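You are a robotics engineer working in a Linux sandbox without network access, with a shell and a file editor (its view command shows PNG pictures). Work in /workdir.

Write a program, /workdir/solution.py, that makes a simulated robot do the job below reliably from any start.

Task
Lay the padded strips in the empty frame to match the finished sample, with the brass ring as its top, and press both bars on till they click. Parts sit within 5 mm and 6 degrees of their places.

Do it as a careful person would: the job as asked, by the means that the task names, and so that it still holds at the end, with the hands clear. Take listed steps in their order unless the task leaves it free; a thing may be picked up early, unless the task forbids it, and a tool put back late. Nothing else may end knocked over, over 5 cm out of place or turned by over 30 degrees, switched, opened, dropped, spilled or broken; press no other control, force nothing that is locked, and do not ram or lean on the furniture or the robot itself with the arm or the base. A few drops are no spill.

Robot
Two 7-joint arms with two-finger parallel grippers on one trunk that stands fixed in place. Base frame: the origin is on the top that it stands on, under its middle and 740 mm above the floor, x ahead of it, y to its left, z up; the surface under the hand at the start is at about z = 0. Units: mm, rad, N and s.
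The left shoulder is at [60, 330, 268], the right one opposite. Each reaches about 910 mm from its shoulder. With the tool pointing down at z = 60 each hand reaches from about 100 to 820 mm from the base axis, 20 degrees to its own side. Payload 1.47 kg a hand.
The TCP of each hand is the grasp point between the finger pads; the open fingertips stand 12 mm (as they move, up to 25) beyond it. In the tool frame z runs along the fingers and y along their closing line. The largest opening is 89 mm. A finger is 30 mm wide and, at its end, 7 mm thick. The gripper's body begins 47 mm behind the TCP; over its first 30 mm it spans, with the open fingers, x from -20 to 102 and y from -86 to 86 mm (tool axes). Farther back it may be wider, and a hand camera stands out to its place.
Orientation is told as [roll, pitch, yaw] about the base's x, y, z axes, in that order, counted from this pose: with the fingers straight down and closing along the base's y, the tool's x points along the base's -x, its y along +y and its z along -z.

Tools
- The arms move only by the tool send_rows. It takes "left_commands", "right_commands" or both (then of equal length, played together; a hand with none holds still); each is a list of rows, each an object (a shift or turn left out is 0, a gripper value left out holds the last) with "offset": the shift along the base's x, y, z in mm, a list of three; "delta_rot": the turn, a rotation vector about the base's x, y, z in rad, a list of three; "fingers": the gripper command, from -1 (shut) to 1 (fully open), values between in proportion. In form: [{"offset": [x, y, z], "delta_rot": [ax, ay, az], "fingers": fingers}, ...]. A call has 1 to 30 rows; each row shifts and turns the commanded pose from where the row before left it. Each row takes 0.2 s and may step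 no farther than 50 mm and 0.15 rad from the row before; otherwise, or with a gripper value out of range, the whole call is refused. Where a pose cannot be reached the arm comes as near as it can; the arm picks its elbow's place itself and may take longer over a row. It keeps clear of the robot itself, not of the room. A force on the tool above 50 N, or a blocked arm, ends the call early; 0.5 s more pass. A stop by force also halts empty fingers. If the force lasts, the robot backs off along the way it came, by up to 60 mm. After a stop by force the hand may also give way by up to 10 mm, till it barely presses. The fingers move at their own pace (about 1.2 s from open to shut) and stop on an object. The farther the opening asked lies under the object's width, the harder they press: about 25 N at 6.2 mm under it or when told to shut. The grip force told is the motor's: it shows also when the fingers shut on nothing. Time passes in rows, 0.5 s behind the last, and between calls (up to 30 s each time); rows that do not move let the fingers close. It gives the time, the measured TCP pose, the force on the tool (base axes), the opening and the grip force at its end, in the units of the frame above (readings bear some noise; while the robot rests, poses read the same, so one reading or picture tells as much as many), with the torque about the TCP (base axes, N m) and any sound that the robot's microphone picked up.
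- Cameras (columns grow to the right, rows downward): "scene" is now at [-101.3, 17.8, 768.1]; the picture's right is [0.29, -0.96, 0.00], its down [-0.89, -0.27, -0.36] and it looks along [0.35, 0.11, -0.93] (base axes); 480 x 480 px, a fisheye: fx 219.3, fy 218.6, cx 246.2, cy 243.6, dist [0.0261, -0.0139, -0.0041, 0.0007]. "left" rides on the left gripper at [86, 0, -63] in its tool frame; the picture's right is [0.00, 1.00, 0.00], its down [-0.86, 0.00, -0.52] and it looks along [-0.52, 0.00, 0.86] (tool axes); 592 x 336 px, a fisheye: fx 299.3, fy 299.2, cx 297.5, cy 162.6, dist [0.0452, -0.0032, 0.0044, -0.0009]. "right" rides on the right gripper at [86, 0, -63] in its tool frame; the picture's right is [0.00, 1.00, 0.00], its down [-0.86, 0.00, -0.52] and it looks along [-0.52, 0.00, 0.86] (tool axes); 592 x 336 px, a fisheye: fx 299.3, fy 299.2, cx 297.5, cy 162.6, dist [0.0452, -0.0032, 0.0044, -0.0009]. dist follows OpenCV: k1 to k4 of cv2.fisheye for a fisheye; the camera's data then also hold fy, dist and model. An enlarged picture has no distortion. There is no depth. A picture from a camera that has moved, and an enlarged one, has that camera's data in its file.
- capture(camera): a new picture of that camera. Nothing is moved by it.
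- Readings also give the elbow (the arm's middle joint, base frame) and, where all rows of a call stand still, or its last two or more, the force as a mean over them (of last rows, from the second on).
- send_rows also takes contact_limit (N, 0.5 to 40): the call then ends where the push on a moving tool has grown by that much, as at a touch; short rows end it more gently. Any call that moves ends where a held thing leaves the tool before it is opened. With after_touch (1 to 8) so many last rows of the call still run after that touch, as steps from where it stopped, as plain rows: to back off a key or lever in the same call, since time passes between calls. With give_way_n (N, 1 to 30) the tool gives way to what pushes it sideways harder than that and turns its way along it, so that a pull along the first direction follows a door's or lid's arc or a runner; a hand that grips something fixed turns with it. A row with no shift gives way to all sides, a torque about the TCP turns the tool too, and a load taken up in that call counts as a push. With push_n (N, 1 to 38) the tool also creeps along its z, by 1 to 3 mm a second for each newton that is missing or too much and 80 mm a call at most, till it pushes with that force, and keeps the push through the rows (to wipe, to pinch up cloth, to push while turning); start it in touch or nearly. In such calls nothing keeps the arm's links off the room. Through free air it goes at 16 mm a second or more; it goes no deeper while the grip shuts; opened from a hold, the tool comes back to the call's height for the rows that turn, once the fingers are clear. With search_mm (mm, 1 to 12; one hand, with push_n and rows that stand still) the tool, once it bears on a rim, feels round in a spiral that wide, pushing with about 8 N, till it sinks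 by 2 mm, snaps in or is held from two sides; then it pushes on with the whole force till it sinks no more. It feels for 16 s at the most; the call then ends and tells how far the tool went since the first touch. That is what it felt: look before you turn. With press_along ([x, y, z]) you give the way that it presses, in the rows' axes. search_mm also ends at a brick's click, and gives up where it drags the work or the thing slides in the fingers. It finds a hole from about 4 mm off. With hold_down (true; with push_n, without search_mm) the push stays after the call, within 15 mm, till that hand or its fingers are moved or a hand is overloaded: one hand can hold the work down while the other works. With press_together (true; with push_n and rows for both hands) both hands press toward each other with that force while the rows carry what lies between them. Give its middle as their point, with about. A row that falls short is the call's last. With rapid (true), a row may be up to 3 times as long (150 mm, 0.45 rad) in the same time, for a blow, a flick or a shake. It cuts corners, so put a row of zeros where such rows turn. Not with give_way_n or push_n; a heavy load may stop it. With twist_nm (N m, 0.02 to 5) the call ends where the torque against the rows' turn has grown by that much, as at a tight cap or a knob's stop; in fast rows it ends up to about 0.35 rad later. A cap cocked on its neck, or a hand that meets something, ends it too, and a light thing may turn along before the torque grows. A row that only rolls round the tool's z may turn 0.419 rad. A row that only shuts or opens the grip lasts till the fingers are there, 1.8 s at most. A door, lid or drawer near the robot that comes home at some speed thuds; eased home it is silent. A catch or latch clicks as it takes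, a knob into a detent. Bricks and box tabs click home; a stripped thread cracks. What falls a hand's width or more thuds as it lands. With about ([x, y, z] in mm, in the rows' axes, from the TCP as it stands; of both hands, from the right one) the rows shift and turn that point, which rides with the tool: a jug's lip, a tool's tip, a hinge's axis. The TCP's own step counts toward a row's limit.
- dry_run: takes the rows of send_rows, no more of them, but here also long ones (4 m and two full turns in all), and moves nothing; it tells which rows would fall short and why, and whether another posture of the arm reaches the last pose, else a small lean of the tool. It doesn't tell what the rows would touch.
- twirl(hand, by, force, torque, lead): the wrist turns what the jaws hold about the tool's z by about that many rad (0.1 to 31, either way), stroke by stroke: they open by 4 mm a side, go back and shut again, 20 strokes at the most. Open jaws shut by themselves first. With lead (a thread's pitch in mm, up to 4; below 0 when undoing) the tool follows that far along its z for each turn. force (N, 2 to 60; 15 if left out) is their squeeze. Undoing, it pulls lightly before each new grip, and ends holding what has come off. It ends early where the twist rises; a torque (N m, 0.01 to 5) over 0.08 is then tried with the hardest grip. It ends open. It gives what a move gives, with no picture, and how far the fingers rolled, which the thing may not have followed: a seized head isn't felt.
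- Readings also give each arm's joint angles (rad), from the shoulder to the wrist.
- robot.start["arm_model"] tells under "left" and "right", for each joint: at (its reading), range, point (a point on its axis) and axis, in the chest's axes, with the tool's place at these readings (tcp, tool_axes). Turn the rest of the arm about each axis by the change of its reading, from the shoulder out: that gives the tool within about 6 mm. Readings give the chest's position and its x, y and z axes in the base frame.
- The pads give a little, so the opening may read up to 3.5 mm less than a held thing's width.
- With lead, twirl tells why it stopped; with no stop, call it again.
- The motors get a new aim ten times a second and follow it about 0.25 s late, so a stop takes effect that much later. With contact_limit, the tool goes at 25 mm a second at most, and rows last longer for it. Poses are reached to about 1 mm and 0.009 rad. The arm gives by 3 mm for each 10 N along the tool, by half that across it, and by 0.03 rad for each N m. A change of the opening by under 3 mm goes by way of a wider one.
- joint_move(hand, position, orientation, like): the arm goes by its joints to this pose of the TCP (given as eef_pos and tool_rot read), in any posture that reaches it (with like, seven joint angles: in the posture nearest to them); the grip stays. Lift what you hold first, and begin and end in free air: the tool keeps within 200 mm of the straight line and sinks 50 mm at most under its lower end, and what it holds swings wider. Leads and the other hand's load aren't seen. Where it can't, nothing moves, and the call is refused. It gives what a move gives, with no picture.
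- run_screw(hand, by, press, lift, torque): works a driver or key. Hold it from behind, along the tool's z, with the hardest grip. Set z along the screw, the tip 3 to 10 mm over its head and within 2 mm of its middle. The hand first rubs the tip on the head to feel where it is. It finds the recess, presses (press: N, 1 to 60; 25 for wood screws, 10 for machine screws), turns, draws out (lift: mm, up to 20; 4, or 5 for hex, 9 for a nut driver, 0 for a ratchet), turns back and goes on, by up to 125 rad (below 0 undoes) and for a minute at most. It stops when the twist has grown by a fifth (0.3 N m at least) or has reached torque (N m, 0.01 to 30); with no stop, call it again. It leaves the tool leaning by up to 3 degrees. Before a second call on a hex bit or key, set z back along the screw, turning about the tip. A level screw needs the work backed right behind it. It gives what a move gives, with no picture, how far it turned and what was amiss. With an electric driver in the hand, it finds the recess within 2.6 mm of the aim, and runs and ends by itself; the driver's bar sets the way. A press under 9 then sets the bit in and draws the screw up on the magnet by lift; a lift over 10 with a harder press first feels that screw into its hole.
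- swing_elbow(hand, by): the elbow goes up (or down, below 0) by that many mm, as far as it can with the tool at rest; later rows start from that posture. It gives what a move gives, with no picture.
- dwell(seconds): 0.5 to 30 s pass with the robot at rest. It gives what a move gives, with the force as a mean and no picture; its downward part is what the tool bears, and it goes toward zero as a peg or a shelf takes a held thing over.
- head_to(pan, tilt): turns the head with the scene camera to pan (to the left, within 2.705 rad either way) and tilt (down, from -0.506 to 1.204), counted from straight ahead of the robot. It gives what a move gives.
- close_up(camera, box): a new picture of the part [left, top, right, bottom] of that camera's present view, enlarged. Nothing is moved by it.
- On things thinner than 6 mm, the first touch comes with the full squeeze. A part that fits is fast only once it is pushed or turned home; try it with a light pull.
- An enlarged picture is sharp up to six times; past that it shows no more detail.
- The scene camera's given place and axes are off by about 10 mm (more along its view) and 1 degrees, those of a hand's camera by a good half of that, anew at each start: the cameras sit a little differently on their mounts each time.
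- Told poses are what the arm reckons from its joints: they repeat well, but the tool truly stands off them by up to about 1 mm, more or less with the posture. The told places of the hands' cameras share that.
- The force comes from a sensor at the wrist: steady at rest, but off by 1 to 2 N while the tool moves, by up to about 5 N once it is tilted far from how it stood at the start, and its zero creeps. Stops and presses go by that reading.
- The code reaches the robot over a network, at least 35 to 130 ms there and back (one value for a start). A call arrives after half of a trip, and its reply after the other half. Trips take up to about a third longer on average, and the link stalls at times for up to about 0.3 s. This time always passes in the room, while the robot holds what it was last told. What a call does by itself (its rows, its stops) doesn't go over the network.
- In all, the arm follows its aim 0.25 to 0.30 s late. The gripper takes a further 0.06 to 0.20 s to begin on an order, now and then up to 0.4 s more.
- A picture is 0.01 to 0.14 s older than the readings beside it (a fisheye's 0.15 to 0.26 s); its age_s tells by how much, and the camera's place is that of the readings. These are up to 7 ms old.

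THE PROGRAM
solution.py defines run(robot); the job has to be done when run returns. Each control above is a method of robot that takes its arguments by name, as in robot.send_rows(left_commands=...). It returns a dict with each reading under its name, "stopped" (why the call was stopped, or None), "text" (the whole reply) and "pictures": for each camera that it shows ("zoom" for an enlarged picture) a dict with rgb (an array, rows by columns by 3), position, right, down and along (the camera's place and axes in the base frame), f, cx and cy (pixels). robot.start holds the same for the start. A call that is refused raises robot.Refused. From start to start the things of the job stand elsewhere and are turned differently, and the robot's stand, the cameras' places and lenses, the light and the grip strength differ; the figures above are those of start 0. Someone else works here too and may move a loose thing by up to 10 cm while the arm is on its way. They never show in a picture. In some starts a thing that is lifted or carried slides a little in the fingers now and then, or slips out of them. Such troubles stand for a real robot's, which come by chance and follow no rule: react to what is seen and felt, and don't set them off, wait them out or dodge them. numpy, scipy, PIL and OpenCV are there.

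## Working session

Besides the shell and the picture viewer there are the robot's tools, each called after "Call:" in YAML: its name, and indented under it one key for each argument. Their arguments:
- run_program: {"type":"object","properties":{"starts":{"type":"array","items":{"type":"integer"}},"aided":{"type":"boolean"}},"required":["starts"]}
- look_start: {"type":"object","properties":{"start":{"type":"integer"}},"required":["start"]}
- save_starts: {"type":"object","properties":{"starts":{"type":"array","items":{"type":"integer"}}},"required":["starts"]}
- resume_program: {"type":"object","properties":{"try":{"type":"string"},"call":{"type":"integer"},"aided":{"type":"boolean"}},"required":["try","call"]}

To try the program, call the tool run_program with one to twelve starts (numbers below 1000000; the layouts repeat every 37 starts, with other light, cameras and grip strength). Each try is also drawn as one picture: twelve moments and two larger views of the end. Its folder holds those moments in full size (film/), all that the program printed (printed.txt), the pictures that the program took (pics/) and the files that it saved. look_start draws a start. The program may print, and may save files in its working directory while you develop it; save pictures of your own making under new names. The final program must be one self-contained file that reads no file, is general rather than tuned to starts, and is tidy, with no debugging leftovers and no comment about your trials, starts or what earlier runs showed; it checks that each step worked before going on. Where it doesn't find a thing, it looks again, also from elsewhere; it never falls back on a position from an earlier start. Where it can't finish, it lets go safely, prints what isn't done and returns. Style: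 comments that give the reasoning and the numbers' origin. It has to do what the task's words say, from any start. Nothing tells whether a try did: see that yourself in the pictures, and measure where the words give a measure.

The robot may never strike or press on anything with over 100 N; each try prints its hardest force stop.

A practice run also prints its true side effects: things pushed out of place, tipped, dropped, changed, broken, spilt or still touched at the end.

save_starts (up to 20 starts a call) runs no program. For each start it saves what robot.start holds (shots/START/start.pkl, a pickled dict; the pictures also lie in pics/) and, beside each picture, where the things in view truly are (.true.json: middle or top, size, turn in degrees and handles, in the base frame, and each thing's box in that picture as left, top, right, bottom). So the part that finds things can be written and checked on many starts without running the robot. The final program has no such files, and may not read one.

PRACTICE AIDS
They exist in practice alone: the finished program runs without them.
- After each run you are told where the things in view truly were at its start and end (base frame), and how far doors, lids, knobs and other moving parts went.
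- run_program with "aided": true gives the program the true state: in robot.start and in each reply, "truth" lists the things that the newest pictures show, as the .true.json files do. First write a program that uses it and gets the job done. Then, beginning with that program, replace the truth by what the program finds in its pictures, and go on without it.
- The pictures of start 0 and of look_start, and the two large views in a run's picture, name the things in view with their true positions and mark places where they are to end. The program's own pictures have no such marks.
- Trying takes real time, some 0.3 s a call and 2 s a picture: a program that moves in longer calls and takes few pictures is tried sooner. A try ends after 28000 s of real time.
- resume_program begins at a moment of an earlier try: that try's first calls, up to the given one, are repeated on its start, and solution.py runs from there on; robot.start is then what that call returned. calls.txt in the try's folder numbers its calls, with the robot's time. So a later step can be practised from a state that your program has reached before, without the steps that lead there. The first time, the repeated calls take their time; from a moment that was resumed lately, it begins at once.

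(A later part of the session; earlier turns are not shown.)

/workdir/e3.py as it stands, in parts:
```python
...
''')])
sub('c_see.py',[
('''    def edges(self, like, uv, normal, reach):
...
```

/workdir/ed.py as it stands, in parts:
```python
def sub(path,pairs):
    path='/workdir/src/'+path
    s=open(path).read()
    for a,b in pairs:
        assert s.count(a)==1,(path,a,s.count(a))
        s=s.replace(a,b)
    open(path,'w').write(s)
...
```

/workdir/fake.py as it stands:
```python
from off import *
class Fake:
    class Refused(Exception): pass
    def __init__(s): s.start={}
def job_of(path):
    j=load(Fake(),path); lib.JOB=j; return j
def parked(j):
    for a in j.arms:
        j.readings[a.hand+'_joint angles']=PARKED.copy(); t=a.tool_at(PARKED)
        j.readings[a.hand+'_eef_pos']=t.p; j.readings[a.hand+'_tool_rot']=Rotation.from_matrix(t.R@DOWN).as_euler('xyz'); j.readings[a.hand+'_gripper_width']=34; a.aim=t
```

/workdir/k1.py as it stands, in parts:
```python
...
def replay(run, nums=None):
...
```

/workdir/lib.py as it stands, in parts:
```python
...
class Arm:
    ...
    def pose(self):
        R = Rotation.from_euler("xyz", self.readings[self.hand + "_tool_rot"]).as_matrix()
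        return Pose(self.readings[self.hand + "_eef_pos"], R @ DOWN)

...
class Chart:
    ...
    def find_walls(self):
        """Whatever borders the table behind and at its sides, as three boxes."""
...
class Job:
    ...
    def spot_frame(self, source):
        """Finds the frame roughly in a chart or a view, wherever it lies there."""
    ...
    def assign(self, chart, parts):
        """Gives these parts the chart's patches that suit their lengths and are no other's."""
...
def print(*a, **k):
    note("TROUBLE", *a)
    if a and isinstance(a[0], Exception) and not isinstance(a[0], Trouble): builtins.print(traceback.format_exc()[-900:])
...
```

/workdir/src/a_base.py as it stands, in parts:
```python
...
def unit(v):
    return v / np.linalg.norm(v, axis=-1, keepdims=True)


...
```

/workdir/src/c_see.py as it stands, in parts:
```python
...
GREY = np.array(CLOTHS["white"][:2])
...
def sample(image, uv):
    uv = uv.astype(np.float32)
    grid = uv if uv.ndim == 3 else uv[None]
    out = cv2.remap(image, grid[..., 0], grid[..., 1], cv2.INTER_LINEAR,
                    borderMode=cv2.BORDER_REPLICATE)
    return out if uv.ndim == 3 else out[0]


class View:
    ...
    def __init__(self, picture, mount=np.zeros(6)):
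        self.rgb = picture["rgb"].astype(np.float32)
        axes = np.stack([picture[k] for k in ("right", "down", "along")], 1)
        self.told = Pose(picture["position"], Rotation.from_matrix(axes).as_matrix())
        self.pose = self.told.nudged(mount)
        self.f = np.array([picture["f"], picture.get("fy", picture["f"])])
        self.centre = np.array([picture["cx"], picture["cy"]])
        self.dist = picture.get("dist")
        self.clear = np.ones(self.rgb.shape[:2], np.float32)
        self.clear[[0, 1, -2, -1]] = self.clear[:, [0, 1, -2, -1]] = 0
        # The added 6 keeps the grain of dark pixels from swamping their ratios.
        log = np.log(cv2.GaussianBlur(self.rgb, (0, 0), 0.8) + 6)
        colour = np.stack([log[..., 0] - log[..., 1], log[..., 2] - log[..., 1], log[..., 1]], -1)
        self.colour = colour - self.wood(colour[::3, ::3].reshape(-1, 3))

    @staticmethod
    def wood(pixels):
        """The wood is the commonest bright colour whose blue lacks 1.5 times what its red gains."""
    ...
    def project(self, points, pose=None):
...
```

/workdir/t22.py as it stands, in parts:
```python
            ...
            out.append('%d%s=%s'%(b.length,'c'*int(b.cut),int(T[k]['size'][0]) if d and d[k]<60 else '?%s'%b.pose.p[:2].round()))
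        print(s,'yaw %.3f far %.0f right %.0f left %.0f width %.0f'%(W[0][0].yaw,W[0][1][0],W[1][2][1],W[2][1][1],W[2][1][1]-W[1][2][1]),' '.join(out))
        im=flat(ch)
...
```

View /workdir/v/a.png

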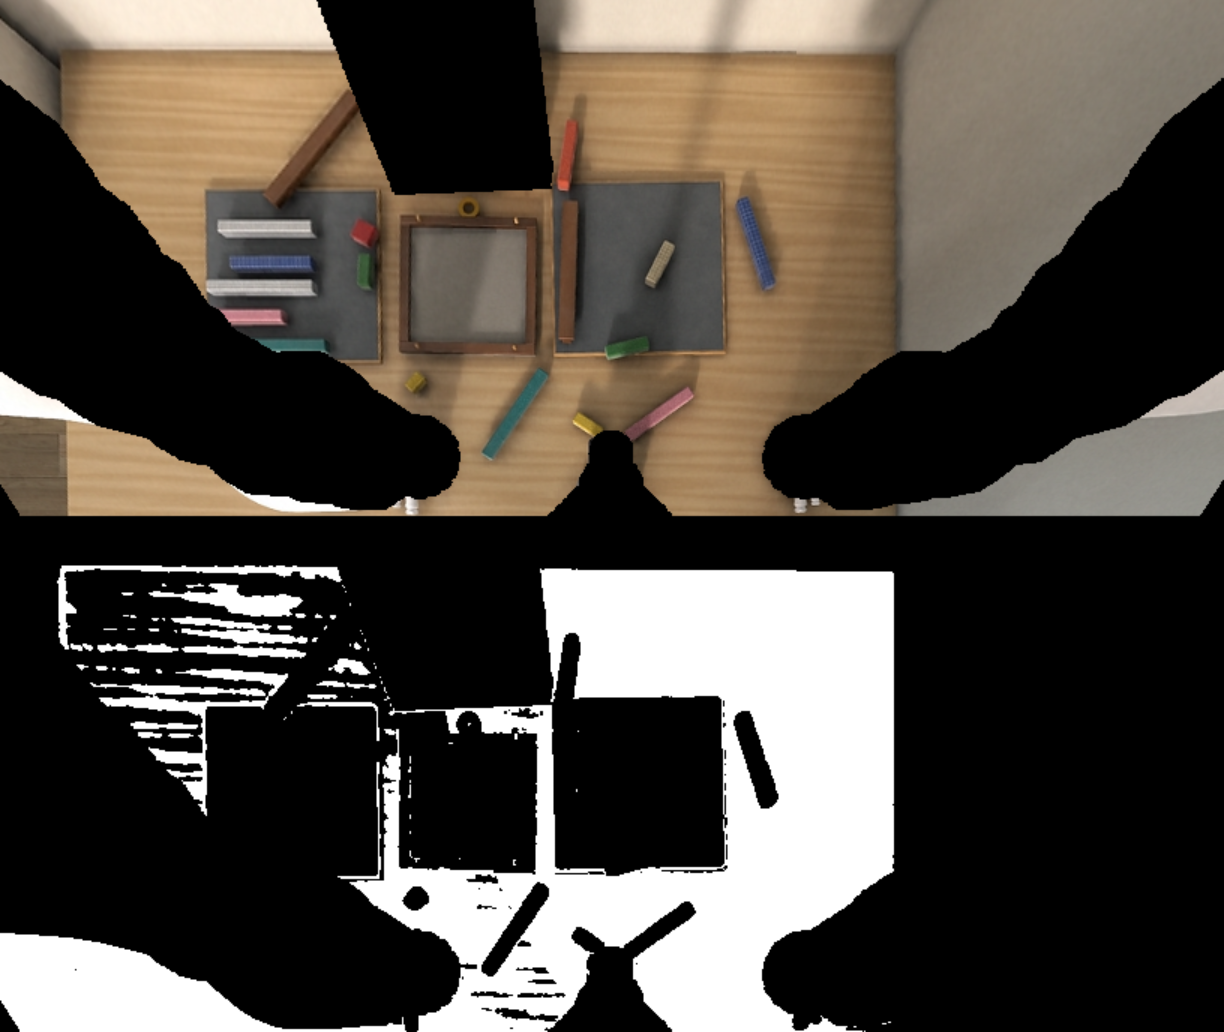

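```bash
cd /workdir && cat > k2.py <<'EOF'
from k1 import *
import glob
out={}
runs=sorted(os.path.basename(r) for r in glob.glob('runs/0[2-4]*_start*'))
seen=set()
for run in runs[::-1]:
    s=run.split('start')[1]
    fs=sorted(os.path.basename(f) for f in glob.glob(f'runs/{run}/pics/*.json'))
    fs=[f for f in fs if not f.startswith('000')][:5]
    if s in seen or [f[4:8] for f in fs]!=['scen']+['zoom']*4 or int(fs[0][:3])>12: continue
    seen.add(s)
    try: j=replay(run)
    except Exception as e: print(run,'ERR',repr(e)); continue
    W=j.furniture; woods=[]
    for v in j.chart.views:
        log=np.log(cv2.GaussianBlur(v.rgb,(0,0),0.8)+6); c=np.stack([log[...,0]-log[...,1],log[...,2]-log[...,1],log[...,1]],-1)
        woods.append((c-v.colour)[0,0].astype(float).round(2).tolist())
    j.spot_frame(j.chart); j.assign(j.chart,j.parts)
    print(run,'far %.0f right %.0f left %.0f yaw %.3f'%(W[0][1][0],W[1][2][1],W[2][1][1],W[0][0].yaw),'width %.0f'%(W[2][1][1]-W[1][2][1]),'found',sum(p.pose is not None for p in j.parts),woods,flush=True)
EOF
sed -i 's/    P=\[p for p in pics(.runs\/.+run) if not os.path.basename(p\[.file.\]).startswith(.000.)\]/    P=[p for p in pics("runs\/"+run,"0[01]*") if not os.path.basename(p["file"]).startswith("000")]/' k1.py; grep -n "def pics" -A8 dev.py; export OMP_NUM_THREADS=1; python3 k2.py > /tmp/old.txt 2>&1; cat /tmp/old.txt
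```

```text
2:def pics(d,pat='*'):
3-    out=[]
4-    for f in sorted(glob.glob(f'{d}/pics/{pat}.png')):
5-        c=json.load(open(f[:-4]+'.json')); c={k:(np.array(v) if isinstance(v,list) else v) for k,v in c.items()}
6-        c['rgb']=cv2.imread(f)[...,::-1].copy(); c['file']=os.path.basename(f); out.append(c)
7-    return out
8-def truth(s):
9-    T={}
10-    for c in ['scene','left','right']:
042_start143 far 700 right -468 left 872 yaw 0.000 width 1340 found 17 [[0.28, -0.32, 5.01], [0.28, -0.35, 4.96], [0.3, -0.36, 4.74]]
042_start140 far 705 right -817 left 508 yaw -0.026 width 1325 found 18 [[0.21, -0.28, 4.89], [0.2, -0.28, 5.17], [0.22, -0.3, 4.85]]
042_start138 far 736 right -920 left 423 yaw -0.004 width 1343 found 16 [[0.14, -0.25, 4.64], [0.12, -0.26, 4.96], [0.14, -0.26, 4.62]]
042_start137 far 724 right -596 left 779 yaw -0.012 width 1375 found 18 [[0.21, -0.26, 5.06], [0.21, -0.28, 5.13], [0.22, -0.3, 4.87]]
042_start133 far 714 right -886 left 481 yaw 0.014 width 1367 found 19 [[0.17, -0.25, 4.66], [0.16, -0.26, 4.95], [0.18, -0.27, 4.59]]
042_start129 far 741 right -957 left 373 yaw 0.015 width 1330 found 18 [[0.17, -0.28, 4.91], [0.16, -0.29, 5.07], [0.22, -0.35, 4.9]]
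042_start126 far 700 right -501 left 838 yaw -0.019 width 1339 found 17 [[0.22, -0.27, 5.04], [0.22, -0.3, 4.94], [0.22, -0.3, 4.89]]
042_start123 far 728 right -470 left 215 yaw 0.000 width 685 found 9 [[0.18, -0.25, 4.78], [0.22, -0.33, 4.86], [0.22, -0.33, 4.83]]
042_start120 far 757 right -898 left 512 yaw -0.020 width 1410 found 16 [[0.11, -0.23, 4.86], [0.1, -0.24, 5.04], [0.12, -0.25, 4.87]]
042_start117 far 718 right -871 left 490 yaw -0.009 width 1361 found 16 [[0.2, -0.3, 5.06], [0.19, -0.31, 5.25], [0.21, -0.33, 4.9]]
042_start113 far 708 right -868 left 492 yaw 0.009 width 1360 found 18 [[0.18, -0.26, 5.04], [0.18, -0.28, 5.13], [0.24, -0.33, 5.06]]
042_start111 far 712 right -469 left 897 yaw 0.002 width 1366 found 18 [[0.17, -0.28, 5.05], [0.18, -0.31, 4.94], [0.18, -0.31, 4.91]]
038_start99 far 675 right -544 left 825 yaw 0.000 width 1369 found 18 [[0.17, -0.25, 5.09], [0.17, -0.28, 5.05], [0.19, -0.28, 4.85]]
038_start81 far 713 right -913 left 380 yaw -0.004 width 1292 found 17 [[0.19, -0.23, 4.74], [0.18, -0.25, 4.94], [0.19, -0.25, 4.68]]
038_start79 far 725 right -478 left 877 yaw 0.018 width 1354 found 16 [[0.19, -0.25, 4.72], [0.22, -0.32, 4.79], [0.22, -0.33, 4.78]]
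038_start109 far 717 right -802 left 522 yaw -0.021 width 1324 found 16 [[0.15, -0.29, 5.02], [0.15, -0.31, 5.15], [0.21, -0.36, 5.07]]
038_start108 far 705 right -918 left 295 yaw 0.004 width 1212 found 17 [[0.28, -0.32, 4.89], [0.28, -0.35, 5.03], [0.29, -0.35, 4.76]]
038_start107 far 746 right -902 left 468 yaw 0.007 width 1370 found 16 [[0.16, -0.23, 4.74], [0.15, -0.24, 4.97], [0.16, -0.24, 4.7]]
038_start104 far 719 right -750 left 603 yaw -0.020 width 1354 found 18 [[0.21, -0.27, 4.93], [0.2, -0.28, 5.19], [0.22, -0.3, 4.86]]
038_start102 far 752 right -908 left 508 yaw 0.000 width 1415 found 17 [[0.16, -0.22, 5.0], [0.16, -0.24, 5.09], [0.18, -0.25, 4.8]]
036_start82 far 732 right -552 left 823 yaw -0.025 width 1375 found 18 [[0.18, -0.26, 5.09], [0.18, -0.28, 5.14], [0.2, -0.29, 4.88]]
036_start73 far 746 right -486 left 905 yaw 0.007 width 1391 found 18 [[0.16, -0.23, 5.17], [0.16, -0.26, 4.96], [0.17, -0.27, 4.93]]
036_start58 far 726 right -934 left 392 yaw 0.010 width 1326 found 17 [[0.19, -0.25, 4.67], [0.17, -0.26, 4.97], [0.18, -0.27, 4.68]]
036_start56 far 727 right -826 left 526 yaw -0.007 width 1352 found 17 [[0.19, -0.26, 4.87], [0.17, -0.27, 5.14], [0.19, -0.28, 4.82]]
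035_start68 far 728 right -525 left 830 yaw 0.030 width 1355 found 17 [[0.17, -0.24, 5.09], [0.17, -0.27, 5.04], [0.19, -0.27, 4.83]]
035_start61 far 721 right -600 left 757 yaw 0.009 width 1356 found 18 [[0.17, -0.26, 5.15], [0.21, -0.31, 5.2], [0.23, -0.33, 5.14]]
034_start60 far 752 right -497 left 875 yaw -0.009 width 1372 found 15 [[0.19, -0.26, 4.97], [0.19, -0.28, 4.93], [0.2, -0.28, 4.78]]
034_start53 far 713 right -643 left 718 yaw 0.025 width 1361 found 19 [[0.21, -0.31, 5.0], [0.21, -0.32, 4.95], [0.22, -0.33, 4.88]]
030_start48 far 753 right -567 left 816 yaw -0.006 width 1382 found 17 [[0.21, -0.28, 5.05], [0.21, -0.3, 5.14], [0.22, -0.31, 4.87]]
030_start45 far 739 right -601 left 805 yaw -0.007 width 1405 found 18 [[0.19, -0.24, 5.07], [0.19, -0.28, 5.03], [0.2, -0.28, 4.89]]
028_start57 far 758 right -618 left 770 yaw -0.061 width 1388 found 19 [[0.14, -0.25, 5.13], [0.13, -0.26, 5.12], [0.14, -0.27, 4.86]]
028_start54 far 712 right -907 left 471 yaw 0.026 width 1379 found 17 [[0.23, -0.26, 4.79], [0.22, -0.28, 5.0], [0.25, -0.3, 4.7]]
028_start51 far 713 right -463 left 907 yaw -0.007 width 1370 found 19 [[0.25, -0.29, 4.92], [0.25, -0.31, 4.86], [0.25, -0.31, 4.84]]
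028_start50 far 707 right -873 left 437 yaw -0.029 width 1309 found 15 [[0.21, -0.31, 4.99], [0.21, -0.33, 5.11], [0.25, -0.36, 4.89]]
028_start47 far 732 right -891 left 489 yaw 0.005 width 1380 found 17 [[0.22, -0.26, 4.84], [0.21, -0.26, 5.1], [0.23, -0.28, 4.7]]
028_start41 far 735 right -484 left 903 yaw -0.006 width 1387 found 17 [[0.19, -0.28, 4.74], [0.19, -0.3, 4.73], [0.19, -0.3, 4.68]]
028_start40 far 719 right -492 left 835 yaw 0.011 width 1327 found 16 [[0.21, -0.29, 5.08], [0.21, -0.3, 4.81], [0.21, -0.31, 4.8]]
028_start38 far 723 right -475 left 877 yaw 0.004 width 1352 found 18 [[0.17, -0.26, 4.7], [0.19, -0.3, 4.74], [0.2, -0.31, 4.7]]
024_start29 far 728 right -847 left 498 yaw -0.005 width 1345 found 18 [[0.19, -0.28, 4.69], [0.17, -0.29, 5.02], [0.17, -0.28, 4.73]]
024_start27 far 702 right -872 left 417 yaw -0.031 width 1288 found 17 [[0.2, -0.27, 4.94], [0.19, -0.29, 5.04], [0.22, -0.31, 4.84]]
024_start26 far 748 right -560 left 789 yaw 0.000 width 1349 found 17 [[0.15, -0.24, 4.99], [0.14, -0.26, 5.03], [0.16, -0.27, 4.82]]
024_start2 far 689 right -825 left 490 yaw -0.012 width 1314 found 18 [[0.21, -0.29, 5.03], [0.22, -0.31, 5.22], [0.22, -0.32, 4.87]]
024_start18 far 717 right -944 left 378 yaw 0.024 width 1322 found 17 [[0.3, -0.31, 4.85], [0.29, -0.32, 5.1], [0.3, -0.33, 4.79]]
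024_start0 far 734 right -473 left 925 yaw -0.017 width 1398 found 18 [[0.17, -0.3, 4.88], [0.18, -0.33, 4.75], [0.19, -0.34, 4.74]]
023_start4 far 720 right -462 left 916 yaw -0.018 width 1378 found 17 [[0.19, -0.28, 5.06], [0.2, -0.29, 4.76], [0.2, -0.29, 4.76]]
```

```bash
cd /workdir && cat > /tmp/e.py <<'EOF'
from ed import *
sub('c_see.py',[
('''        self.colour = colour - self.wood(colour[::3, ::3].reshape(-1, 3))
''','''        self.colour = colour - self.wood(colour[::3, ::3][~self.floor()[::3, ::3]])

    def floor(self):
        """The pixels that look past the table's near edge, at a floor of another wood."""
        off = (np.dstack(np.indices(self.clear.shape)[::-1]) - self.centre) / self.f
        r = np.linalg.norm(off, axis=-1) + 1e-9
        rays = np.dstack([off, r / (r if self.dist is None else np.tan(r))]) @ self.pose.R.T
        return rays[..., 0] * self.pose.p[2] < np.minimum(rays[..., 2], 0) * self.pose.p[0]
''')])
EOF
PYTHONPATH=. python3 /tmp/e.py && ./build.sh r1.py; export OMP_NUM_THREADS=1; python3 k2.py > /tmp/new.txt 2>&1; cat /tmp/new.txt | cut -c1-150
```

```text
042_start143 far 700 right -468 left 870 yaw 0.000 width 1338 found 17 [[0.28, -0.34, 4.98], [0.28, -0.35, 4.96], [0.3, -0.36, 4.74]]
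042_start140 far 704 right -817 left 507 yaw -0.025 width 1324 found 18 [[0.21, -0.29, 4.85], [0.2, -0.29, 5.17], [0.22, -0.31, 4.84]]
042_start138 far 736 right -920 left 422 yaw -0.004 width 1342 found 16 [[0.13, -0.26, 4.67], [0.12, -0.26, 4.95], [0.14, -0.27, 4.63]]
042_start137 far 724 right -596 left 777 yaw -0.011 width 1374 found 18 [[0.21, -0.28, 5.03], [0.21, -0.28, 5.13], [0.22, -0.3, 4.86]]
042_start133 far 714 right -886 left 481 yaw 0.013 width 1366 found 19 [[0.17, -0.26, 4.69], [0.16, -0.26, 4.95], [0.18, -0.27, 4.6]]
042_start129 far 741 right -956 left 374 yaw 0.014 width 1330 found 18 [[0.16, -0.29, 4.89], [0.16, -0.29, 5.07], [0.22, -0.36, 5.01]]
042_start126 far 699 right -501 left 837 yaw -0.019 width 1338 found 17 [[0.21, -0.28, 5.03], [0.22, -0.3, 4.94], [0.22, -0.31, 4.9]]
042_start123 far 728 right -468 left 915 yaw -0.004 width 1383 found 17 [[0.21, -0.31, 4.99], [0.22, -0.33, 4.85], [0.23, -0.34, 4.83]]
042_start120 far 757 right -898 left 512 yaw -0.019 width 1410 found 16 [[0.11, -0.23, 4.88], [0.1, -0.24, 5.03], [0.11, -0.25, 4.83]]
042_start117 far 718 right -871 left 489 yaw -0.010 width 1361 found 16 [[0.2, -0.31, 5.05], [0.19, -0.31, 5.25], [0.21, -0.34, 4.91]]
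042_start113 far 708 right -869 left 492 yaw 0.009 width 1361 found 18 [[0.18, -0.27, 5.0], [0.18, -0.28, 5.12], [0.25, -0.35, 5.09]]
042_start111 far 712 right -469 left 897 yaw 0.002 width 1366 found 18 [[0.17, -0.29, 5.05], [0.18, -0.31, 4.94], [0.18, -0.32, 4.92]]
038_start99 far 674 right -544 left 824 yaw 0.002 width 1368 found 18 [[0.17, -0.27, 5.04], [0.17, -0.28, 5.05], [0.19, -0.29, 4.81]]
038_start81 far 712 right -915 left 378 yaw -0.002 width 1293 found 17 [[0.18, -0.24, 4.86], [0.18, -0.25, 4.93], [0.19, -0.25, 4.69]]
038_start79 far 724 right -478 left 874 yaw 0.019 width 1352 found 16 [[0.2, -0.3, 4.83], [0.22, -0.33, 4.78], [0.22, -0.33, 4.78]]
038_start109 far 717 right -802 left 522 yaw -0.020 width 1324 found 16 [[0.15, -0.3, 5.02], [0.15, -0.32, 5.14], [0.2, -0.37, 5.19]]
038_start108 far 705 right -918 left 375 yaw 0.004 width 1292 found 17 [[0.29, -0.35, 4.86], [0.28, -0.35, 5.03], [0.28, -0.35, 4.74]]
038_start107 far 745 right -901 left 468 yaw 0.007 width 1370 found 16 [[0.16, -0.23, 4.77], [0.15, -0.24, 4.96], [0.16, -0.25, 4.73]]
038_start104 far 719 right -750 left 602 yaw -0.020 width 1353 found 18 [[0.21, -0.29, 4.9], [0.2, -0.28, 5.18], [0.22, -0.3, 4.85]]
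038_start102 far 753 right -909 left 506 yaw 0.002 width 1415 found 17 [[0.16, -0.24, 4.96], [0.16, -0.24, 5.08], [0.18, -0.26, 4.77]]
036_start82 far 731 right -552 left 822 yaw -0.025 width 1374 found 18 [[0.18, -0.28, 5.07], [0.18, -0.28, 5.14], [0.2, -0.3, 4.88]]
036_start73 far 746 right -486 left 905 yaw 0.007 width 1391 found 18 [[0.16, -0.24, 5.11], [0.16, -0.26, 4.96], [0.17, -0.27, 4.93]]
036_start58 far 726 right -934 left 392 yaw 0.010 width 1326 found 17 [[0.18, -0.26, 4.73], [0.17, -0.26, 4.96], [0.18, -0.27, 4.67]]
036_start56 far 726 right -826 left 524 yaw -0.007 width 1350 found 17 [[0.18, -0.27, 4.85], [0.17, -0.27, 5.13], [0.19, -0.29, 4.82]]
035_start68 far 728 right -525 left 828 yaw 0.030 width 1354 found 17 [[0.17, -0.25, 5.07], [0.17, -0.27, 5.04], [0.19, -0.28, 4.83]]
035_start61 far 721 right -601 left 756 yaw 0.010 width 1357 found 18 [[0.16, -0.26, 5.11], [0.21, -0.32, 5.19], [0.23, -0.34, 5.15]]
034_start60 far 751 right -496 left 873 yaw -0.009 width 1369 found 15 [[0.19, -0.27, 4.98], [0.19, -0.28, 4.92], [0.2, -0.28, 4.79]]
034_start53 far 713 right -643 left 718 yaw 0.025 width 1361 found 19 [[0.21, -0.31, 5.02], [0.21, -0.32, 4.93], [0.22, -0.33, 4.78]]
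030_start48 far 752 right -567 left 813 yaw -0.005 width 1380 found 17 [[0.21, -0.29, 5.02], [0.21, -0.3, 5.13], [0.22, -0.31, 4.87]]
030_start45 far 739 right -601 left 804 yaw -0.006 width 1405 found 18 [[0.19, -0.26, 5.07], [0.19, -0.28, 5.03], [0.19, -0.29, 4.9]]
028_start57 far 758 right -618 left 770 yaw -0.061 width 1388 found 19 [[0.13, -0.25, 5.11], [0.13, -0.26, 5.11], [0.14, -0.28, 4.85]]
028_start54 far 712 right -908 left 470 yaw 0.027 width 1378 found 17 [[0.23, -0.28, 4.78], [0.22, -0.28, 4.99], [0.25, -0.3, 4.69]]
028_start51 far 713 right -463 left 907 yaw -0.007 width 1370 found 19 [[0.24, -0.29, 4.96], [0.25, -0.31, 4.85], [0.25, -0.31, 4.83]]
028_start50 far 707 right -872 left 436 yaw -0.029 width 1309 found 15 [[0.21, -0.32, 4.99], [0.21, -0.33, 5.11], [0.25, -0.37, 4.83]]
028_start47 far 732 right -891 left 488 yaw 0.006 width 1379 found 17 [[0.22, -0.27, 4.83], [0.21, -0.26, 5.09], [0.23, -0.29, 4.69]]
028_start41 far 735 right -484 left 901 yaw -0.006 width 1385 found 17 [[0.18, -0.29, 4.88], [0.19, -0.3, 4.73], [0.19, -0.3, 4.7]]
028_start40 far 719 right -492 left 835 yaw 0.011 width 1327 found 16 [[0.2, -0.3, 5.03], [0.21, -0.3, 4.81], [0.21, -0.31, 4.76]]
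028_start38 far 723 right -475 left 877 yaw 0.004 width 1352 found 18 [[0.16, -0.28, 4.89], [0.19, -0.3, 4.73], [0.2, -0.31, 4.7]]
024_start29 far 728 right -845 left 498 yaw -0.005 width 1343 found 18 [[0.19, -0.29, 4.73], [0.17, -0.29, 5.01], [0.17, -0.29, 4.74]]
024_start27 far 702 right -872 left 416 yaw -0.031 width 1288 found 17 [[0.19, -0.28, 4.9], [0.19, -0.29, 5.03], [0.22, -0.32, 4.85]]
024_start26 far 748 right -560 left 789 yaw 0.000 width 1349 found 17 [[0.15, -0.25, 5.01], [0.14, -0.26, 5.03], [0.16, -0.27, 4.82]]
024_start2 far 689 right -824 left 499 yaw -0.014 width 1323 found 18 [[0.21, -0.3, 5.05], [0.22, -0.32, 5.21], [0.22, -0.32, 4.85]]
024_start18 far 717 right -935 left 378 yaw 0.023 width 1313 found 17 [[0.3, -0.33, 4.85], [0.29, -0.32, 5.09], [0.3, -0.34, 4.78]]
024_start0 far 734 right -473 left 925 yaw -0.017 width 1398 found 18 [[0.16, -0.3, 4.9], [0.18, -0.33, 4.74], [0.19, -0.34, 4.71]]
023_start4 far 720 right -462 left 916 yaw -0.018 width 1378 found 17 [[0.19, -0.28, 5.0], [0.2, -0.29, 4.76], [0.2, -0.29, 4.71]]
```

```bash
cd /workdir && cat > k3.py <<'EOF'
from k1 import *
import glob
runs=sorted(os.path.basename(r) for r in glob.glob('runs/0[2-4]*_start*'))
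seen=set(); part=int(sys.argv[1])
for run in runs[::-1]:
    s=run.split('start')[1]
    fs=sorted(os.path.basename(f) for f in glob.glob(f'runs/{run}/pics/*.json'))
    fs=[f for f in fs if not f.startswith('000')][:5]
    if s in seen or [f[4:8] for f in fs]!=['scen']+['zoom']*4 or int(fs[0][:3])>12: continue
    seen.add(s)
    if len(seen)%2!=part: continue
    j=replay(run); ch=j.chart
    col=np.zeros(ch.points.shape,np.float32)+9
    for i,v in enumerate(ch.views):
        m=(ch.source==i)&ch.seen; col[m]=sample(v.colour,v.project(ch.points))[m]
    def walls(t):
        ch.like['table']=np.float32(t); W=ch.find_walls(); return np.array([W[0][1][0],W[1][2][1],W[2][1][1]])
    a,b=col[...,0],col[...,1]
    ref=walls(np.hypot(a,b)<0.075)
    u=unit(GREY); along=a*u[0]+b*u[1]; across=a*u[1]-b*u[0]
    row=[walls(np.hypot(a,b)<t)-ref for t in (0.04,0.055,0.1,0.125)]
    row2=[walls((along<t)&(along>-0.2)&(np.abs(across)<0.06))-ref for t in (0.04,0.055,0.075,0.1,0.125)]
    print(run[4:].ljust(9),'centre-sample %4.0f'%((ref[1]+ref[2])/2-j.sample.p[1]),' '.join('%4.0f'%r[np.abs(r).argmax()] for r in row),' | ',' '.join('%4.0f'%r[np.abs(r).argmax()] for r in row2),flush=True)
EOF
export OMP_NUM_THREADS=1; (python3 k3.py 0 > /tmp/a.txt 2>&1 & python3 k3.py 1 > /tmp/b.txt 2>&1; wait); cat /tmp/a.txt /tmp/b.txt
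```

```text
start140  centre-sample   23   -3   -2    2    4  |    -4   -2    0    2    4
start137  centre-sample  -11  -37   -2    3    3  |    -3   -2    0    2    3
start129  centre-sample    7   71   -2    3    3  |    26   -2    0    3    3
start123  centre-sample  -11  -57   -3    1   -2  |    -4   -3    0    2    2
start117  centre-sample   -4  -62   -2   -3    4  |    -2   -1    0   -3    4
start111  centre-sample  -44  -50   -3   -3    4  |    -4   -3    0   -3    4
start81   centre-sample   22    6    3    3    5  |     3    3   -0    3    5
start109  centre-sample   -7  973   58    1   -3  |    -6   -3   -1   -2   -3
start107  centre-sample  -32    3   -2    2    3  |     3   -2   -0    2    3
start102  centre-sample  -25  -26    4    4   -3  |     4    4    0    4   -3
start73   centre-sample   -8  -10    1    3    5  |    -4    1   -0    3    5
start56   centre-sample  -18   -3   -3    2    4  |    -3   -3    0    2    4
start61   centre-sample  -27   58    6    2    3  |    -5   -3   -0    2    3
start53   centre-sample  -13   -3   -2    2    4  |    -3   -2    1    2    4
start45   centre-sample  -36  -22   -3   -2    3  |    -4   -3   -0   -2    3
start54   centre-sample  -48   -7    5   -1    3  |    -5   -2   -0   -1    3
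start50   centre-sample   32   40    8    1    3  |    32    8   -0    1    3
start41   centre-sample  -26   -3   -1    3    4  |    -3   -1   -0    3    4
start38   centre-sample  -16   -3   -3    2    3  |    -3   -3   -0    2    3
start27   centre-sample   63   -4   -2    1    3  |    -4   -2    0    2    3
start2    centre-sample  -20 -288  -32    3   22  |    90    4    1    3   23
start0    centre-sample  -24  -10   -3    2    4  |    -4   -3   -0    2    4
start143  centre-sample    9  -36    2    2    5  |    -4    2    0    2    5
start138  centre-sample   38   -6   -3    1    8  |    -3   -2   -0    1    8
start133  centre-sample   -7   -4   -2   -1    4  |    -4   -2   -0   -1    4
start126  centre-sample    0   -7   -2    2    4  |    -3   -2    0    2    4
start120  centre-sample   11   -2   -2    4    4  |    -2   -2    0    4    4
start113  centre-sample  -50   52   -2    3    3  |    -3   -3   -0    3    3
start99   centre-sample  -35   -5   -2    2    4  |    -5   -2   -0    2    4
start79   centre-sample  -40   -5   -2    1    3  |    -3   -2    0    1    3
start108  centre-sample   13 -251  -64   -9   16  |    -6   -6    0   -9    3
start104  centre-sample    6   -4   -2    2    4  |    -4   -2    0    2    4
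start82   centre-sample  -13   -4   -2    2    3  |    -4   -2    0    2    3
start58   centre-sample  -11   -3   -2    1   -3  |    -3   -2   -0    1   -4
start68   centre-sample  -59  -10   -3    1    3  |    -3   -2   -0    1    3
start60   centre-sample  -23   -3    2    2    5  |    -3    2   -0    2    5
start48   centre-sample  -24   -5   -2    4    3  |     3   -2    0    4    3
start57   centre-sample   59  -10   -2    3    5  |    -2    1   -0    3    5
start51   centre-sample    3   -5   -3    3    4  |    -4   -2   -0    3    4
start47   centre-sample  -22  -47   -1   -3   -2  |    -4   -1    0   -3    3
start40   centre-sample  -40   -8   -2   -2    3  |    -5   -2    0   -2    3
start29   centre-sample    4  -43   -2   -3   -6  |     4   -2    0   -3   -5
start26   centre-sample   -9   -5    2    2    4  |    -4    2    0    2    4
start18   centre-sample   -7   -9   -9    9    3  |    -9   -9   -9    2   -3
start4    centre-sample  -13   -4   -3   -2   -2  |    -4   -3   -0   -2   -2
```

```bash
cd /workdir; ls; wc -l src/*; grep -n "table" src/d_chart.py | head -40
```

```text
__pycache__
b0.py
b1.py
b2.py
b3.py
b4.py
bars.pkl
bm.py
build.sh
c.sh
cases.pkl
dev.py
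e1.py
e2.py
e3.py
e4.py
e5.py
e6.py
e7.py
e8.py
e9.py
ed.py
f1.py
f2.py
f3.py
f4.py
f5.py
f6.py
f7.py
f8.py
f9.py
faces.pkl
fake.py
final.sh
geo.py
h1.py
hover.pkl
j1.py
j2.py
j3.py
j4.py
j5.py
j6.py
j7.py
j8.py
k1.py
k2.py
k3.py
lg.sh
lib.py
mk.py
n1.py
n10.py
n2.pkl
n2.py
n3.py
n4.pkl
n4.py
n5.py
n6.py
n7.py
n8.pkl
n8.py
n9.py
off.py
pics
pn.py
r1.py
r2.py
r3.py
res.sh
runs
sh.py
shots
solution.py
src
src_v1
src_v2
src_v3
src_v4
src_v5
src_v6
src_v7
start0
t1.py
t10.py
t11.py
t12.py
t13.py
t14.py
t15.py
t16.py
t17.py
t18.py
t19.py
t2.py
t20.py
t21.py
t22.py
t3.py
t4.py
t5.py
t6.py
t7.py
t8.py
t9.py
t_arm.py
t_chart.py
t_col.py
t_col2.py
t_frame.py
t_keys.py
t_mask.py
tst.py
u1.py
u2.py
v
x1.py
x2.py
x3.py
x4.py
x5.py
x6.py
x7.py
x8.py
x9.py
xp.py
   236 src/a_base.py
   355 src/b_arm.py
   530 src/c_see.py
   290 src/d_chart.py
  1152 src/e_job.py
    12 src/f_run.py
    86 src/z_debug.py
  2661 total
50:        like["table"] = np.float32(np.hypot(colour[..., 0], colour[..., 1]) < 0.075)
119:        """Whatever borders the table behind and at its sides, as three boxes."""
120:        top = cv2.morphologyEx(cv2.medianBlur(self.like["table"], 5), cv2.MORPH_OPEN, self.disc(18))
121:        # Nearer the robot a wooden floor shows beside the table, so only its far half counts.
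125:            """The outermost point in each band of 20 mm; the table's edge is their median."""
131:        table = Pose.flat(0, 0, 0, -np.arctan(theilslopes(far, along)[0]))
132:        x, y = (xy @ table.R[:2, :2]).T
134:        return [(table, (far, -3e3, -1e3), (3e3, 3e3, 3e3)),
135:                (table, (-3e3, -3e3, -1e3), (3e3, -right, 3e3)),
136:                (table, (250, left, -1e3), (3e3, 3e3, 3e3))]
272:    # Leaning toward the light, the sample is brighter or darker than the table as a whole.
```

```bash
cd /workdir; cat src/d_chart.py
```

```text
@dataclass
class Blob:
    """A patch of one colour on a chart, taken as a rectangle."""
    pose: Pose
    length: float
    cut: bool     # it runs into ground that wasn't seen, so it may be longer
    view: View


class Chart:
    """Views laid flat at the height of the parts' tops and classed by colour."""

    CELL, HEIGHT = 2.5, 16.0

    def __init__(self, views, low, high):
        xs, ys = (np.arange(a, b, self.CELL) for a, b in zip(low, high))
        self.points = np.stack([*np.meshgrid(xs, ys, indexing="ij"),
                                np.full((len(xs), len(ys)), self.HEIGHT)], -1)
        self.views, self.source = views, np.zeros(self.points.shape[:2], int)
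        self.like, best = {}, np.full(self.source.shape, np.inf)
        # Each view has its own exposure, so they are classed first and joined afterward.
        for i, view in enumerate(views):
            uv = view.project(self.points)
            off_middle = np.linalg.norm(uv / view.clear.shape[::-1] - 0.5, axis=-1)
            take = view.shows(uv) & (off_middle < best)
            best[take], self.source[take] = off_middle[take], i
            for name, like in self.classed(sample(view.colour, uv), view.shows(uv)).items():
                self.like[name] = np.where(take, like, self.like.get(name, np.float32(0)))
        self.seen = best < np.inf

    def classed(self, colour, seen):
        # Shadows are taken out by the brightness of the wood within about 50 mm.
        wood = (classify(colour)["wood"] > 0.9) * seen.astype(np.float32)
        colour[..., 2] -= (cv2.GaussianBlur(wood * colour[..., 2], (0, 0), 20)
                           / (cv2.GaussianBlur(wood, (0, 0), 20) + 0.02))
        like = classify(colour)
        # Pale cloth differs from felt, trays and walls only in being narrow: it is either
        # brighter than what lies on both sides of it, or it has wood on both sides.
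        bare = cv2.morphologyEx(like["wood"], cv2.MORPH_OPEN, self.disc(8))
        brighter, on_wood = (cv2.morphologyEx(np.where(seen, image, 1).astype(np.float32),
                                              cv2.MORPH_TOPHAT, self.disc(20))
                             for image in (colour[..., 2], 1 - bare))
        pale = like["white"] + like.pop("cream")
        like["white"] = np.maximum(pale * (brighter > 0.1), (pale + like["tray"]) * (on_wood > 0.5))
        # Between a rail and a strip the felt is narrow too, but it stands out far less.
        like["bright"] = pale * (brighter > 0.3)
        # Warm light on a wall can come nearer to wood than to any other colour, but not this near.
        like["table"] = np.float32(np.hypot(colour[..., 0], colour[..., 1]) < 0.075)
        return like

    def disc(self, radius):
        return cv2.getStructuringElement(cv2.MORPH_ELLIPSE, (2 * int(radius / self.CELL) + 1,) * 2)

    def within(self, pose, half, margin=0.0):
        return box_distance(pose.inv()(self.points)[..., :2], -half[:2], half[:2]) < margin

    def at(self, image, points):
        """What an image of the chart's cells holds at these points."""
        return sample(image, (points - self.points[0, 0])[..., 1::-1] / self.CELL)

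    def blobs(self, colour, allowed):
        """The patches of that colour in the allowed cells that are large enough for a part."""
        mask = ((self.like[colour] > 0.4) & allowed).astype(np.uint8)
        # Where two colours meet, their blend makes a thin line of a third; opening drops it.
        mask = cv2.morphologyEx(cv2.medianBlur(mask, 3), cv2.MORPH_OPEN, self.disc(5))
        count, label = cv2.connectedComponents(mask)
        rim = cv2.dilate((~self.seen).astype(np.uint8), self.disc(6)) > 0
        found = []
        for cells in (np.argwhere(label == i) for i in range(1, count)):
            while len(cells) * self.CELL ** 2 > 300:
                xy = self.points[tuple(cells.T)][:, :2].astype(np.float32)
                own = np.ones(len(xy), bool)
                if min(cv2.minAreaRect(xy)[1]) > 65:
                    own = self.fullest_band(xy)
                (x, y), (a, b), angle = cv2.minAreaRect(xy[own])
                pose = Pose.flat(x, y, self.HEIGHT, np.radians(angle + 90 * (b > a)))
                view = self.views[np.bincount(self.source[tuple(cells[own].T)]).argmax()]
                # Seen at a slant, a part's end face adds to its length.
                sight = pose.inv()(view.pose.p)
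                length = max(a, b) - 0.6 * HIGH * abs(sight[0] / sight[2])
                if own.sum() * self.CELL ** 2 > 300:
                    found.append(Blob(pose, length, rim[tuple(cells[own].T)].sum() > 5, view))
                cells = cells[~own]
        return found

    @staticmethod
    def fullest_band(xy):
        """Of parts that touch, the longest: the points in the fullest straight band of 40 mm."""
        bands = []
        for angle in np.arange(0, np.pi, 0.05):
            across = xy @ (np.cos(angle), np.sin(angle))
            middles = np.arange(across.min(), across.max(), 4)
            bands.append(max(np.abs(across - middles[:, None]) < 20, key=np.sum))
        return max(bands, key=np.sum)

    def find_frame(self):
        """The brown square with the brass ring outside one side; its y points to the ring."""
        brown = self.like["brown"] - 0.3 * self.seen.astype(np.float32)
        grid = np.arange(-130, 130.1, self.CELL)
        grid = np.stack([*np.meshgrid(grid, grid, indexing="ij"), np.zeros((len(grid),) * 2)], -1)
        best = (0.35, None)
        for yaw in np.arange(0, np.pi / 2, 0.045):
            out = np.abs(np.abs(grid @ turn(Z, yaw)).max(-1) - (INNER + OUTER) / 2)
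            kernel = (out < 7) / (out < 7).sum() - 0.5 * ((out > 12) & (out < 20)) / (out < 8).sum()
            match = cv2.filter2D(brown, -1, kernel, borderType=cv2.BORDER_CONSTANT)
            if match.max() > best[0]:
                x, y, _ = self.points.reshape(-1, 3)[match.argmax()]
                best = (match.max(), Pose.flat(x, y, 0, yaw))
        if best[1] is None:
            return None
        turns = [best[1] @ Pose.flat(0, 0, 0, k * np.pi / 2) for k in range(4)]
        brass = [self.like["yellow"][self.within(t @ Pose(Y * RING), np.array([16, 16]))].sum()
                 for t in turns]
        return turns[np.argmax(brass)], max(brass) > 2 * sorted(brass)[-2] + 8

    def find_walls(self):
        """Whatever borders the table behind and at its sides, as three boxes."""
        top = cv2.morphologyEx(cv2.medianBlur(self.like["table"], 5), cv2.MORPH_OPEN, self.disc(18))
        # Nearer the robot a wooden floor shows beside the table, so only its far half counts.
        xy = self.points[(top > 0) & (self.points[..., 0] > 480)][:, :2]

        def edge(across, along):
            """The outermost point in each band of 20 mm; the table's edge is their median."""
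            bands = (along // 20).astype(int)
            return np.array([(along[bands == b].mean(), across[bands == b].max())
                             for b in np.unique(bands)]).T

        along, far = edge(*xy.T)
        table = Pose.flat(0, 0, 0, -np.arctan(theilslopes(far, along)[0]))
        x, y = (xy @ table.R[:2, :2]).T
        far, left, right = (np.median(edge(*way)[1]) for way in ((x, y), (y, x), (-y, x)))
        return [(table, (far, -3e3, -1e3), (3e3, 3e3, 3e3)),
                (table, (-3e3, -3e3, -1e3), (3e3, -right, 3e3)),
                (table, (250, left, -1e3), (3e3, 3e3, 3e3))]


def frame_edges(view, frame, reach, covered=()):
    """Matches the rails' upper edges that stand out against what lies beyond them.

    Their lower edges are left out, as their walls are dark; so are the sides that a bar covers.
    """
    # Brown is redder than the line on which wood, felt and trays lie, and darker than wood.
    redness = view.colour[..., 0] + 0.65 * view.colour[..., 1]
    odds = np.clip((redness - 0.06) / 0.018 - 3 * (view.colour[..., 2] + 0.25), -30, 30)
    like = ((redness < 0.33) / (1 + np.exp(-odds))).astype(np.float32)
    eye, rows = frame.inv()(view.pose.p), []
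    for out in (X, -X, Y, -Y):
        along = np.cross(Z, out)
        for t in np.arange(-88, 89, 4):
            by_peg_or_ring = out[1] and (abs(abs(t) - PEG_ALONG) < 7 or abs(t) < 19)
            if by_peg_or_ring or out[1] in covered:
                continue
            # From up to 14 mm outside a rail, its outer wall shows under 2 pixels wide.
            if eye @ out < OUTER + 14:
                z = RAIL if eye @ out < OUTER else RAIL / 2
                rows.append((OUTER * out + t * along + z * Z, along, -out))
            if eye @ out > INNER:
                rows.append((INNER * out + t * along + RAIL * Z, along, out))
    # A shadow's edge can lie within 2 mm of a rail's, but only the rail's changes the redness.
    # Blur draws that change toward the darker side, which the weight by brightness undoes.
    image = np.clip(redness, -0.02, 0.25) * np.exp(view.colour[..., 2] / 2)
    return Edges(view, like, image, frame, *np.array(rows).transpose(1, 0, 2),
                 max(2.0, reach * view.pixels_per_mm(frame.p)))


def slid(frame, by):
    return frame @ Pose.flat(by[0], by[1], 0, by[2])


def fit_frame(view, guess, covered=()):
    """The frame's pose from one view, or None unless rails that run both ways bear it out."""
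    x = np.zeros(3)
    for reach in (7, 3, 1.5):
        match = frame_edges(view, slid(guess, x), reach, covered)
        if len(match.points) < 25:
            return None
        x = solve(lambda y: match.misses(slid(guess, y)), x, (4, 4, 0.04))
    close = match.points[np.abs(match.misses(slid(guess, x))) < 1.5]
    on_sides = np.abs(close[:, 0]) > 90
    if min(on_sides.sum(), (~on_sides).sum()) < 12 or len(close) < 0.4 * len(match.tried):
        return None
    return slid(guess, x)


def fit_mount(views, guess):
    """A hand camera's true place and the frame's pose, from views of the frame from all round.

    An error in the mount turns with the hand while the frame stays, which tells the two apart.
    Gives None unless all views agree, as they won't if the frame was moved between them.
    """
    x = np.zeros(9)
    for reach in (12, 8, 5, 2.5, 1.5):
        for view in views:
            view.pose = view.told.nudged(x[:6])
        matches = [frame_edges(view, slid(guess, x[6:]), reach) for view in views]
        if min(len(m.points) for m in matches) < 15:
            return None
        x = solve(lambda y: np.concatenate([m.misses(slid(guess, y[6:]), m.view.told.nudged(y[:6]))
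                                            for m in matches]),
                  x, (8, 8, 8, 0.02, 0.02, 0.02, 20, 20, 0.1), rounds=4, noise=0.3)
    frame = slid(guess, x[6:])
    agree = min(m.support(frame, m.view.told.nudged(x[:6])) for m in matches) > 0.5
    return (x[:6], frame) if agree else None


# ---------------------------------------------------------------------------- the sample

def cabin():
    """The log cabin's 17 places as (round, x, y, length, runs along x), in laying order.

    Each round is an L of a short and a long strip; they go round the middle on alternate
    corners. The order works from the corner at (+x, -y) to the opposite one, so that each
    piece can be slid toward +x and -y against others or the rails.
    """
    inward, outward = [], []
    for k in range(4):
        side, off = SQUARE + 2 * WIDE * k, (SQUARE + WIDE) / 2 + WIDE * k
        inward = [(2 * k + 1, WIDE / 2, -off, side + WIDE, True),
                  (2 * k + 1, off, 0, side, False)] + inward
        outward += [(2 * k + 2, -off, -WIDE / 2, side + WIDE, False),
                    (2 * k + 2, 0, off, side + 2 * WIDE, True)]
    return inward + [(0, 0, 0, SQUARE, True)] + outward


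# The eight ways in which that pattern can lie in a square: turned and mirrored.
LAYS = [turn(Z, k * np.pi / 2).round() @ mirror
        for mirror in (np.eye(3), np.array([[0, -1, 0], [-1, 0, 0], [0, 0, 1]])) for k in range(4)]


def find_sample(view):
    """The pixel around which the most cloth colours lie close together."""
    like = classify(view.colour)
    size = int(130 * view.f[0] / 950)
    strong = [c for c in CLOTHS if c not in ("white", "cream")]
    spread = sum(np.sqrt(cv2.blur(((like[c] > 0.6) * view.clear).astype(np.float32), (size, size))
                         .clip(0, 0.1)) for c in strong)
    spread = cv2.GaussianBlur(spread, (0, 0), size / 4)
    return np.array(np.unravel_index(spread.argmax(), spread.shape)[::-1], float)


def read_sample(view):
    """From an enlarged picture: the sample's pose, how its pattern lies, each round's colour."""
    points, rounds = [], []
    for n, x, y, length, along_x in cabin():
        for t, s in itertools.product(np.arange(5, length - 4, 11) - length / 2, (-6, 0, 6)):
            points.append((x + t, y + s, 0) if along_x else (x + s, y + t, 0))
            rounds.append(n)
    # The bars hide the outer half of the outermost strips.
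    keep = np.abs(points).max(1) < 85
    points, rounds = np.array(points)[keep], np.array(rounds)[keep]
    members = np.eye(9)[rounds].T / np.bincount(rounds)[:, None]
    smooth = cv2.GaussianBlur(view.colour * np.float32([1, 1, 0.5]), (0, 0), 2)
    # It leans back on its easel and faces the robot, its middle about 135 mm up.
    ray = view.pose.R @ (*(find_sample(view) - view.centre) / view.f, 1)
    start = Pose(view.pose.p + ray * (135 - view.pose.p[2]) / ray[2],
                 turn(Y, 0.45) @ np.array([-Y, Z, -X]).T)
    steps = np.array([10, 10, 40, 0.1, 0.1, 0.03])

    def unevenness(x, lay):
        colours = sample(smooth, view.project(start.nudged(x * steps)(points @ lay.T)))
        return (members @ (colours - (members @ colours)[rounds]) ** 2).sum() + 1e-3 * x[2:] @ x[2:]

    # A pattern and its mirror image have the same colours, so four lays are tried here.
    tries = [(np.array([a, b, 0, 0, 0, 0]), k) for k in range(4)
             for a, b in itertools.product(np.arange(-3.5, 3.6, 0.7), repeat=2)]
    x, k = min(tries, key=lambda t: unevenness(t[0], LAYS[t[1]]))
    best = minimize(unevenness, x, (LAYS[k],), "Powell", options={"xtol": 0.02, "ftol": 1e-3})
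    pose = start.nudged(best.x * steps)
    colours = members @ sample(view.colour, view.project(pose(points @ LAYS[k].T)))
    # Leaning toward the light, the sample is brighter or darker than the table as a whole.
    colours[:, 2] += np.mean([c[2] for c in CLOTHS.values()]) - colours[:, 2].mean()
    cost = np.array([colour_cost(colours, known) for known in CLOTHS.values()]).T
    names = [list(CLOTHS)[i] for i in linear_sum_assignment(cost)[1]]

    def seam_darkness(lay):
        """Where each round's two strips would meet, how much darker it is than just beside."""
        dark = []
        for n, x, y, length, along_x in cabin():
            if 0 < n < 8 and not along_x:
                end = y + length / 2 * (1 if n % 2 == 0 else -1)
                grid = box_points((x - 5, end - 5, 0), (x + 5, end + 5, 0), 11)[::11]
                light = sample(view.colour, view.project(pose(grid @ lay.T)))[:, 2]
                light = light.reshape(11, 11).mean(0)
                dark.append(np.median(light) - light.min())
        return np.median(dark)

    lay = max((LAYS[k], LAYS[k + 4]), key=seam_darkness)
    return (pose, lay, names) if best.fun < 0.15 else None
```

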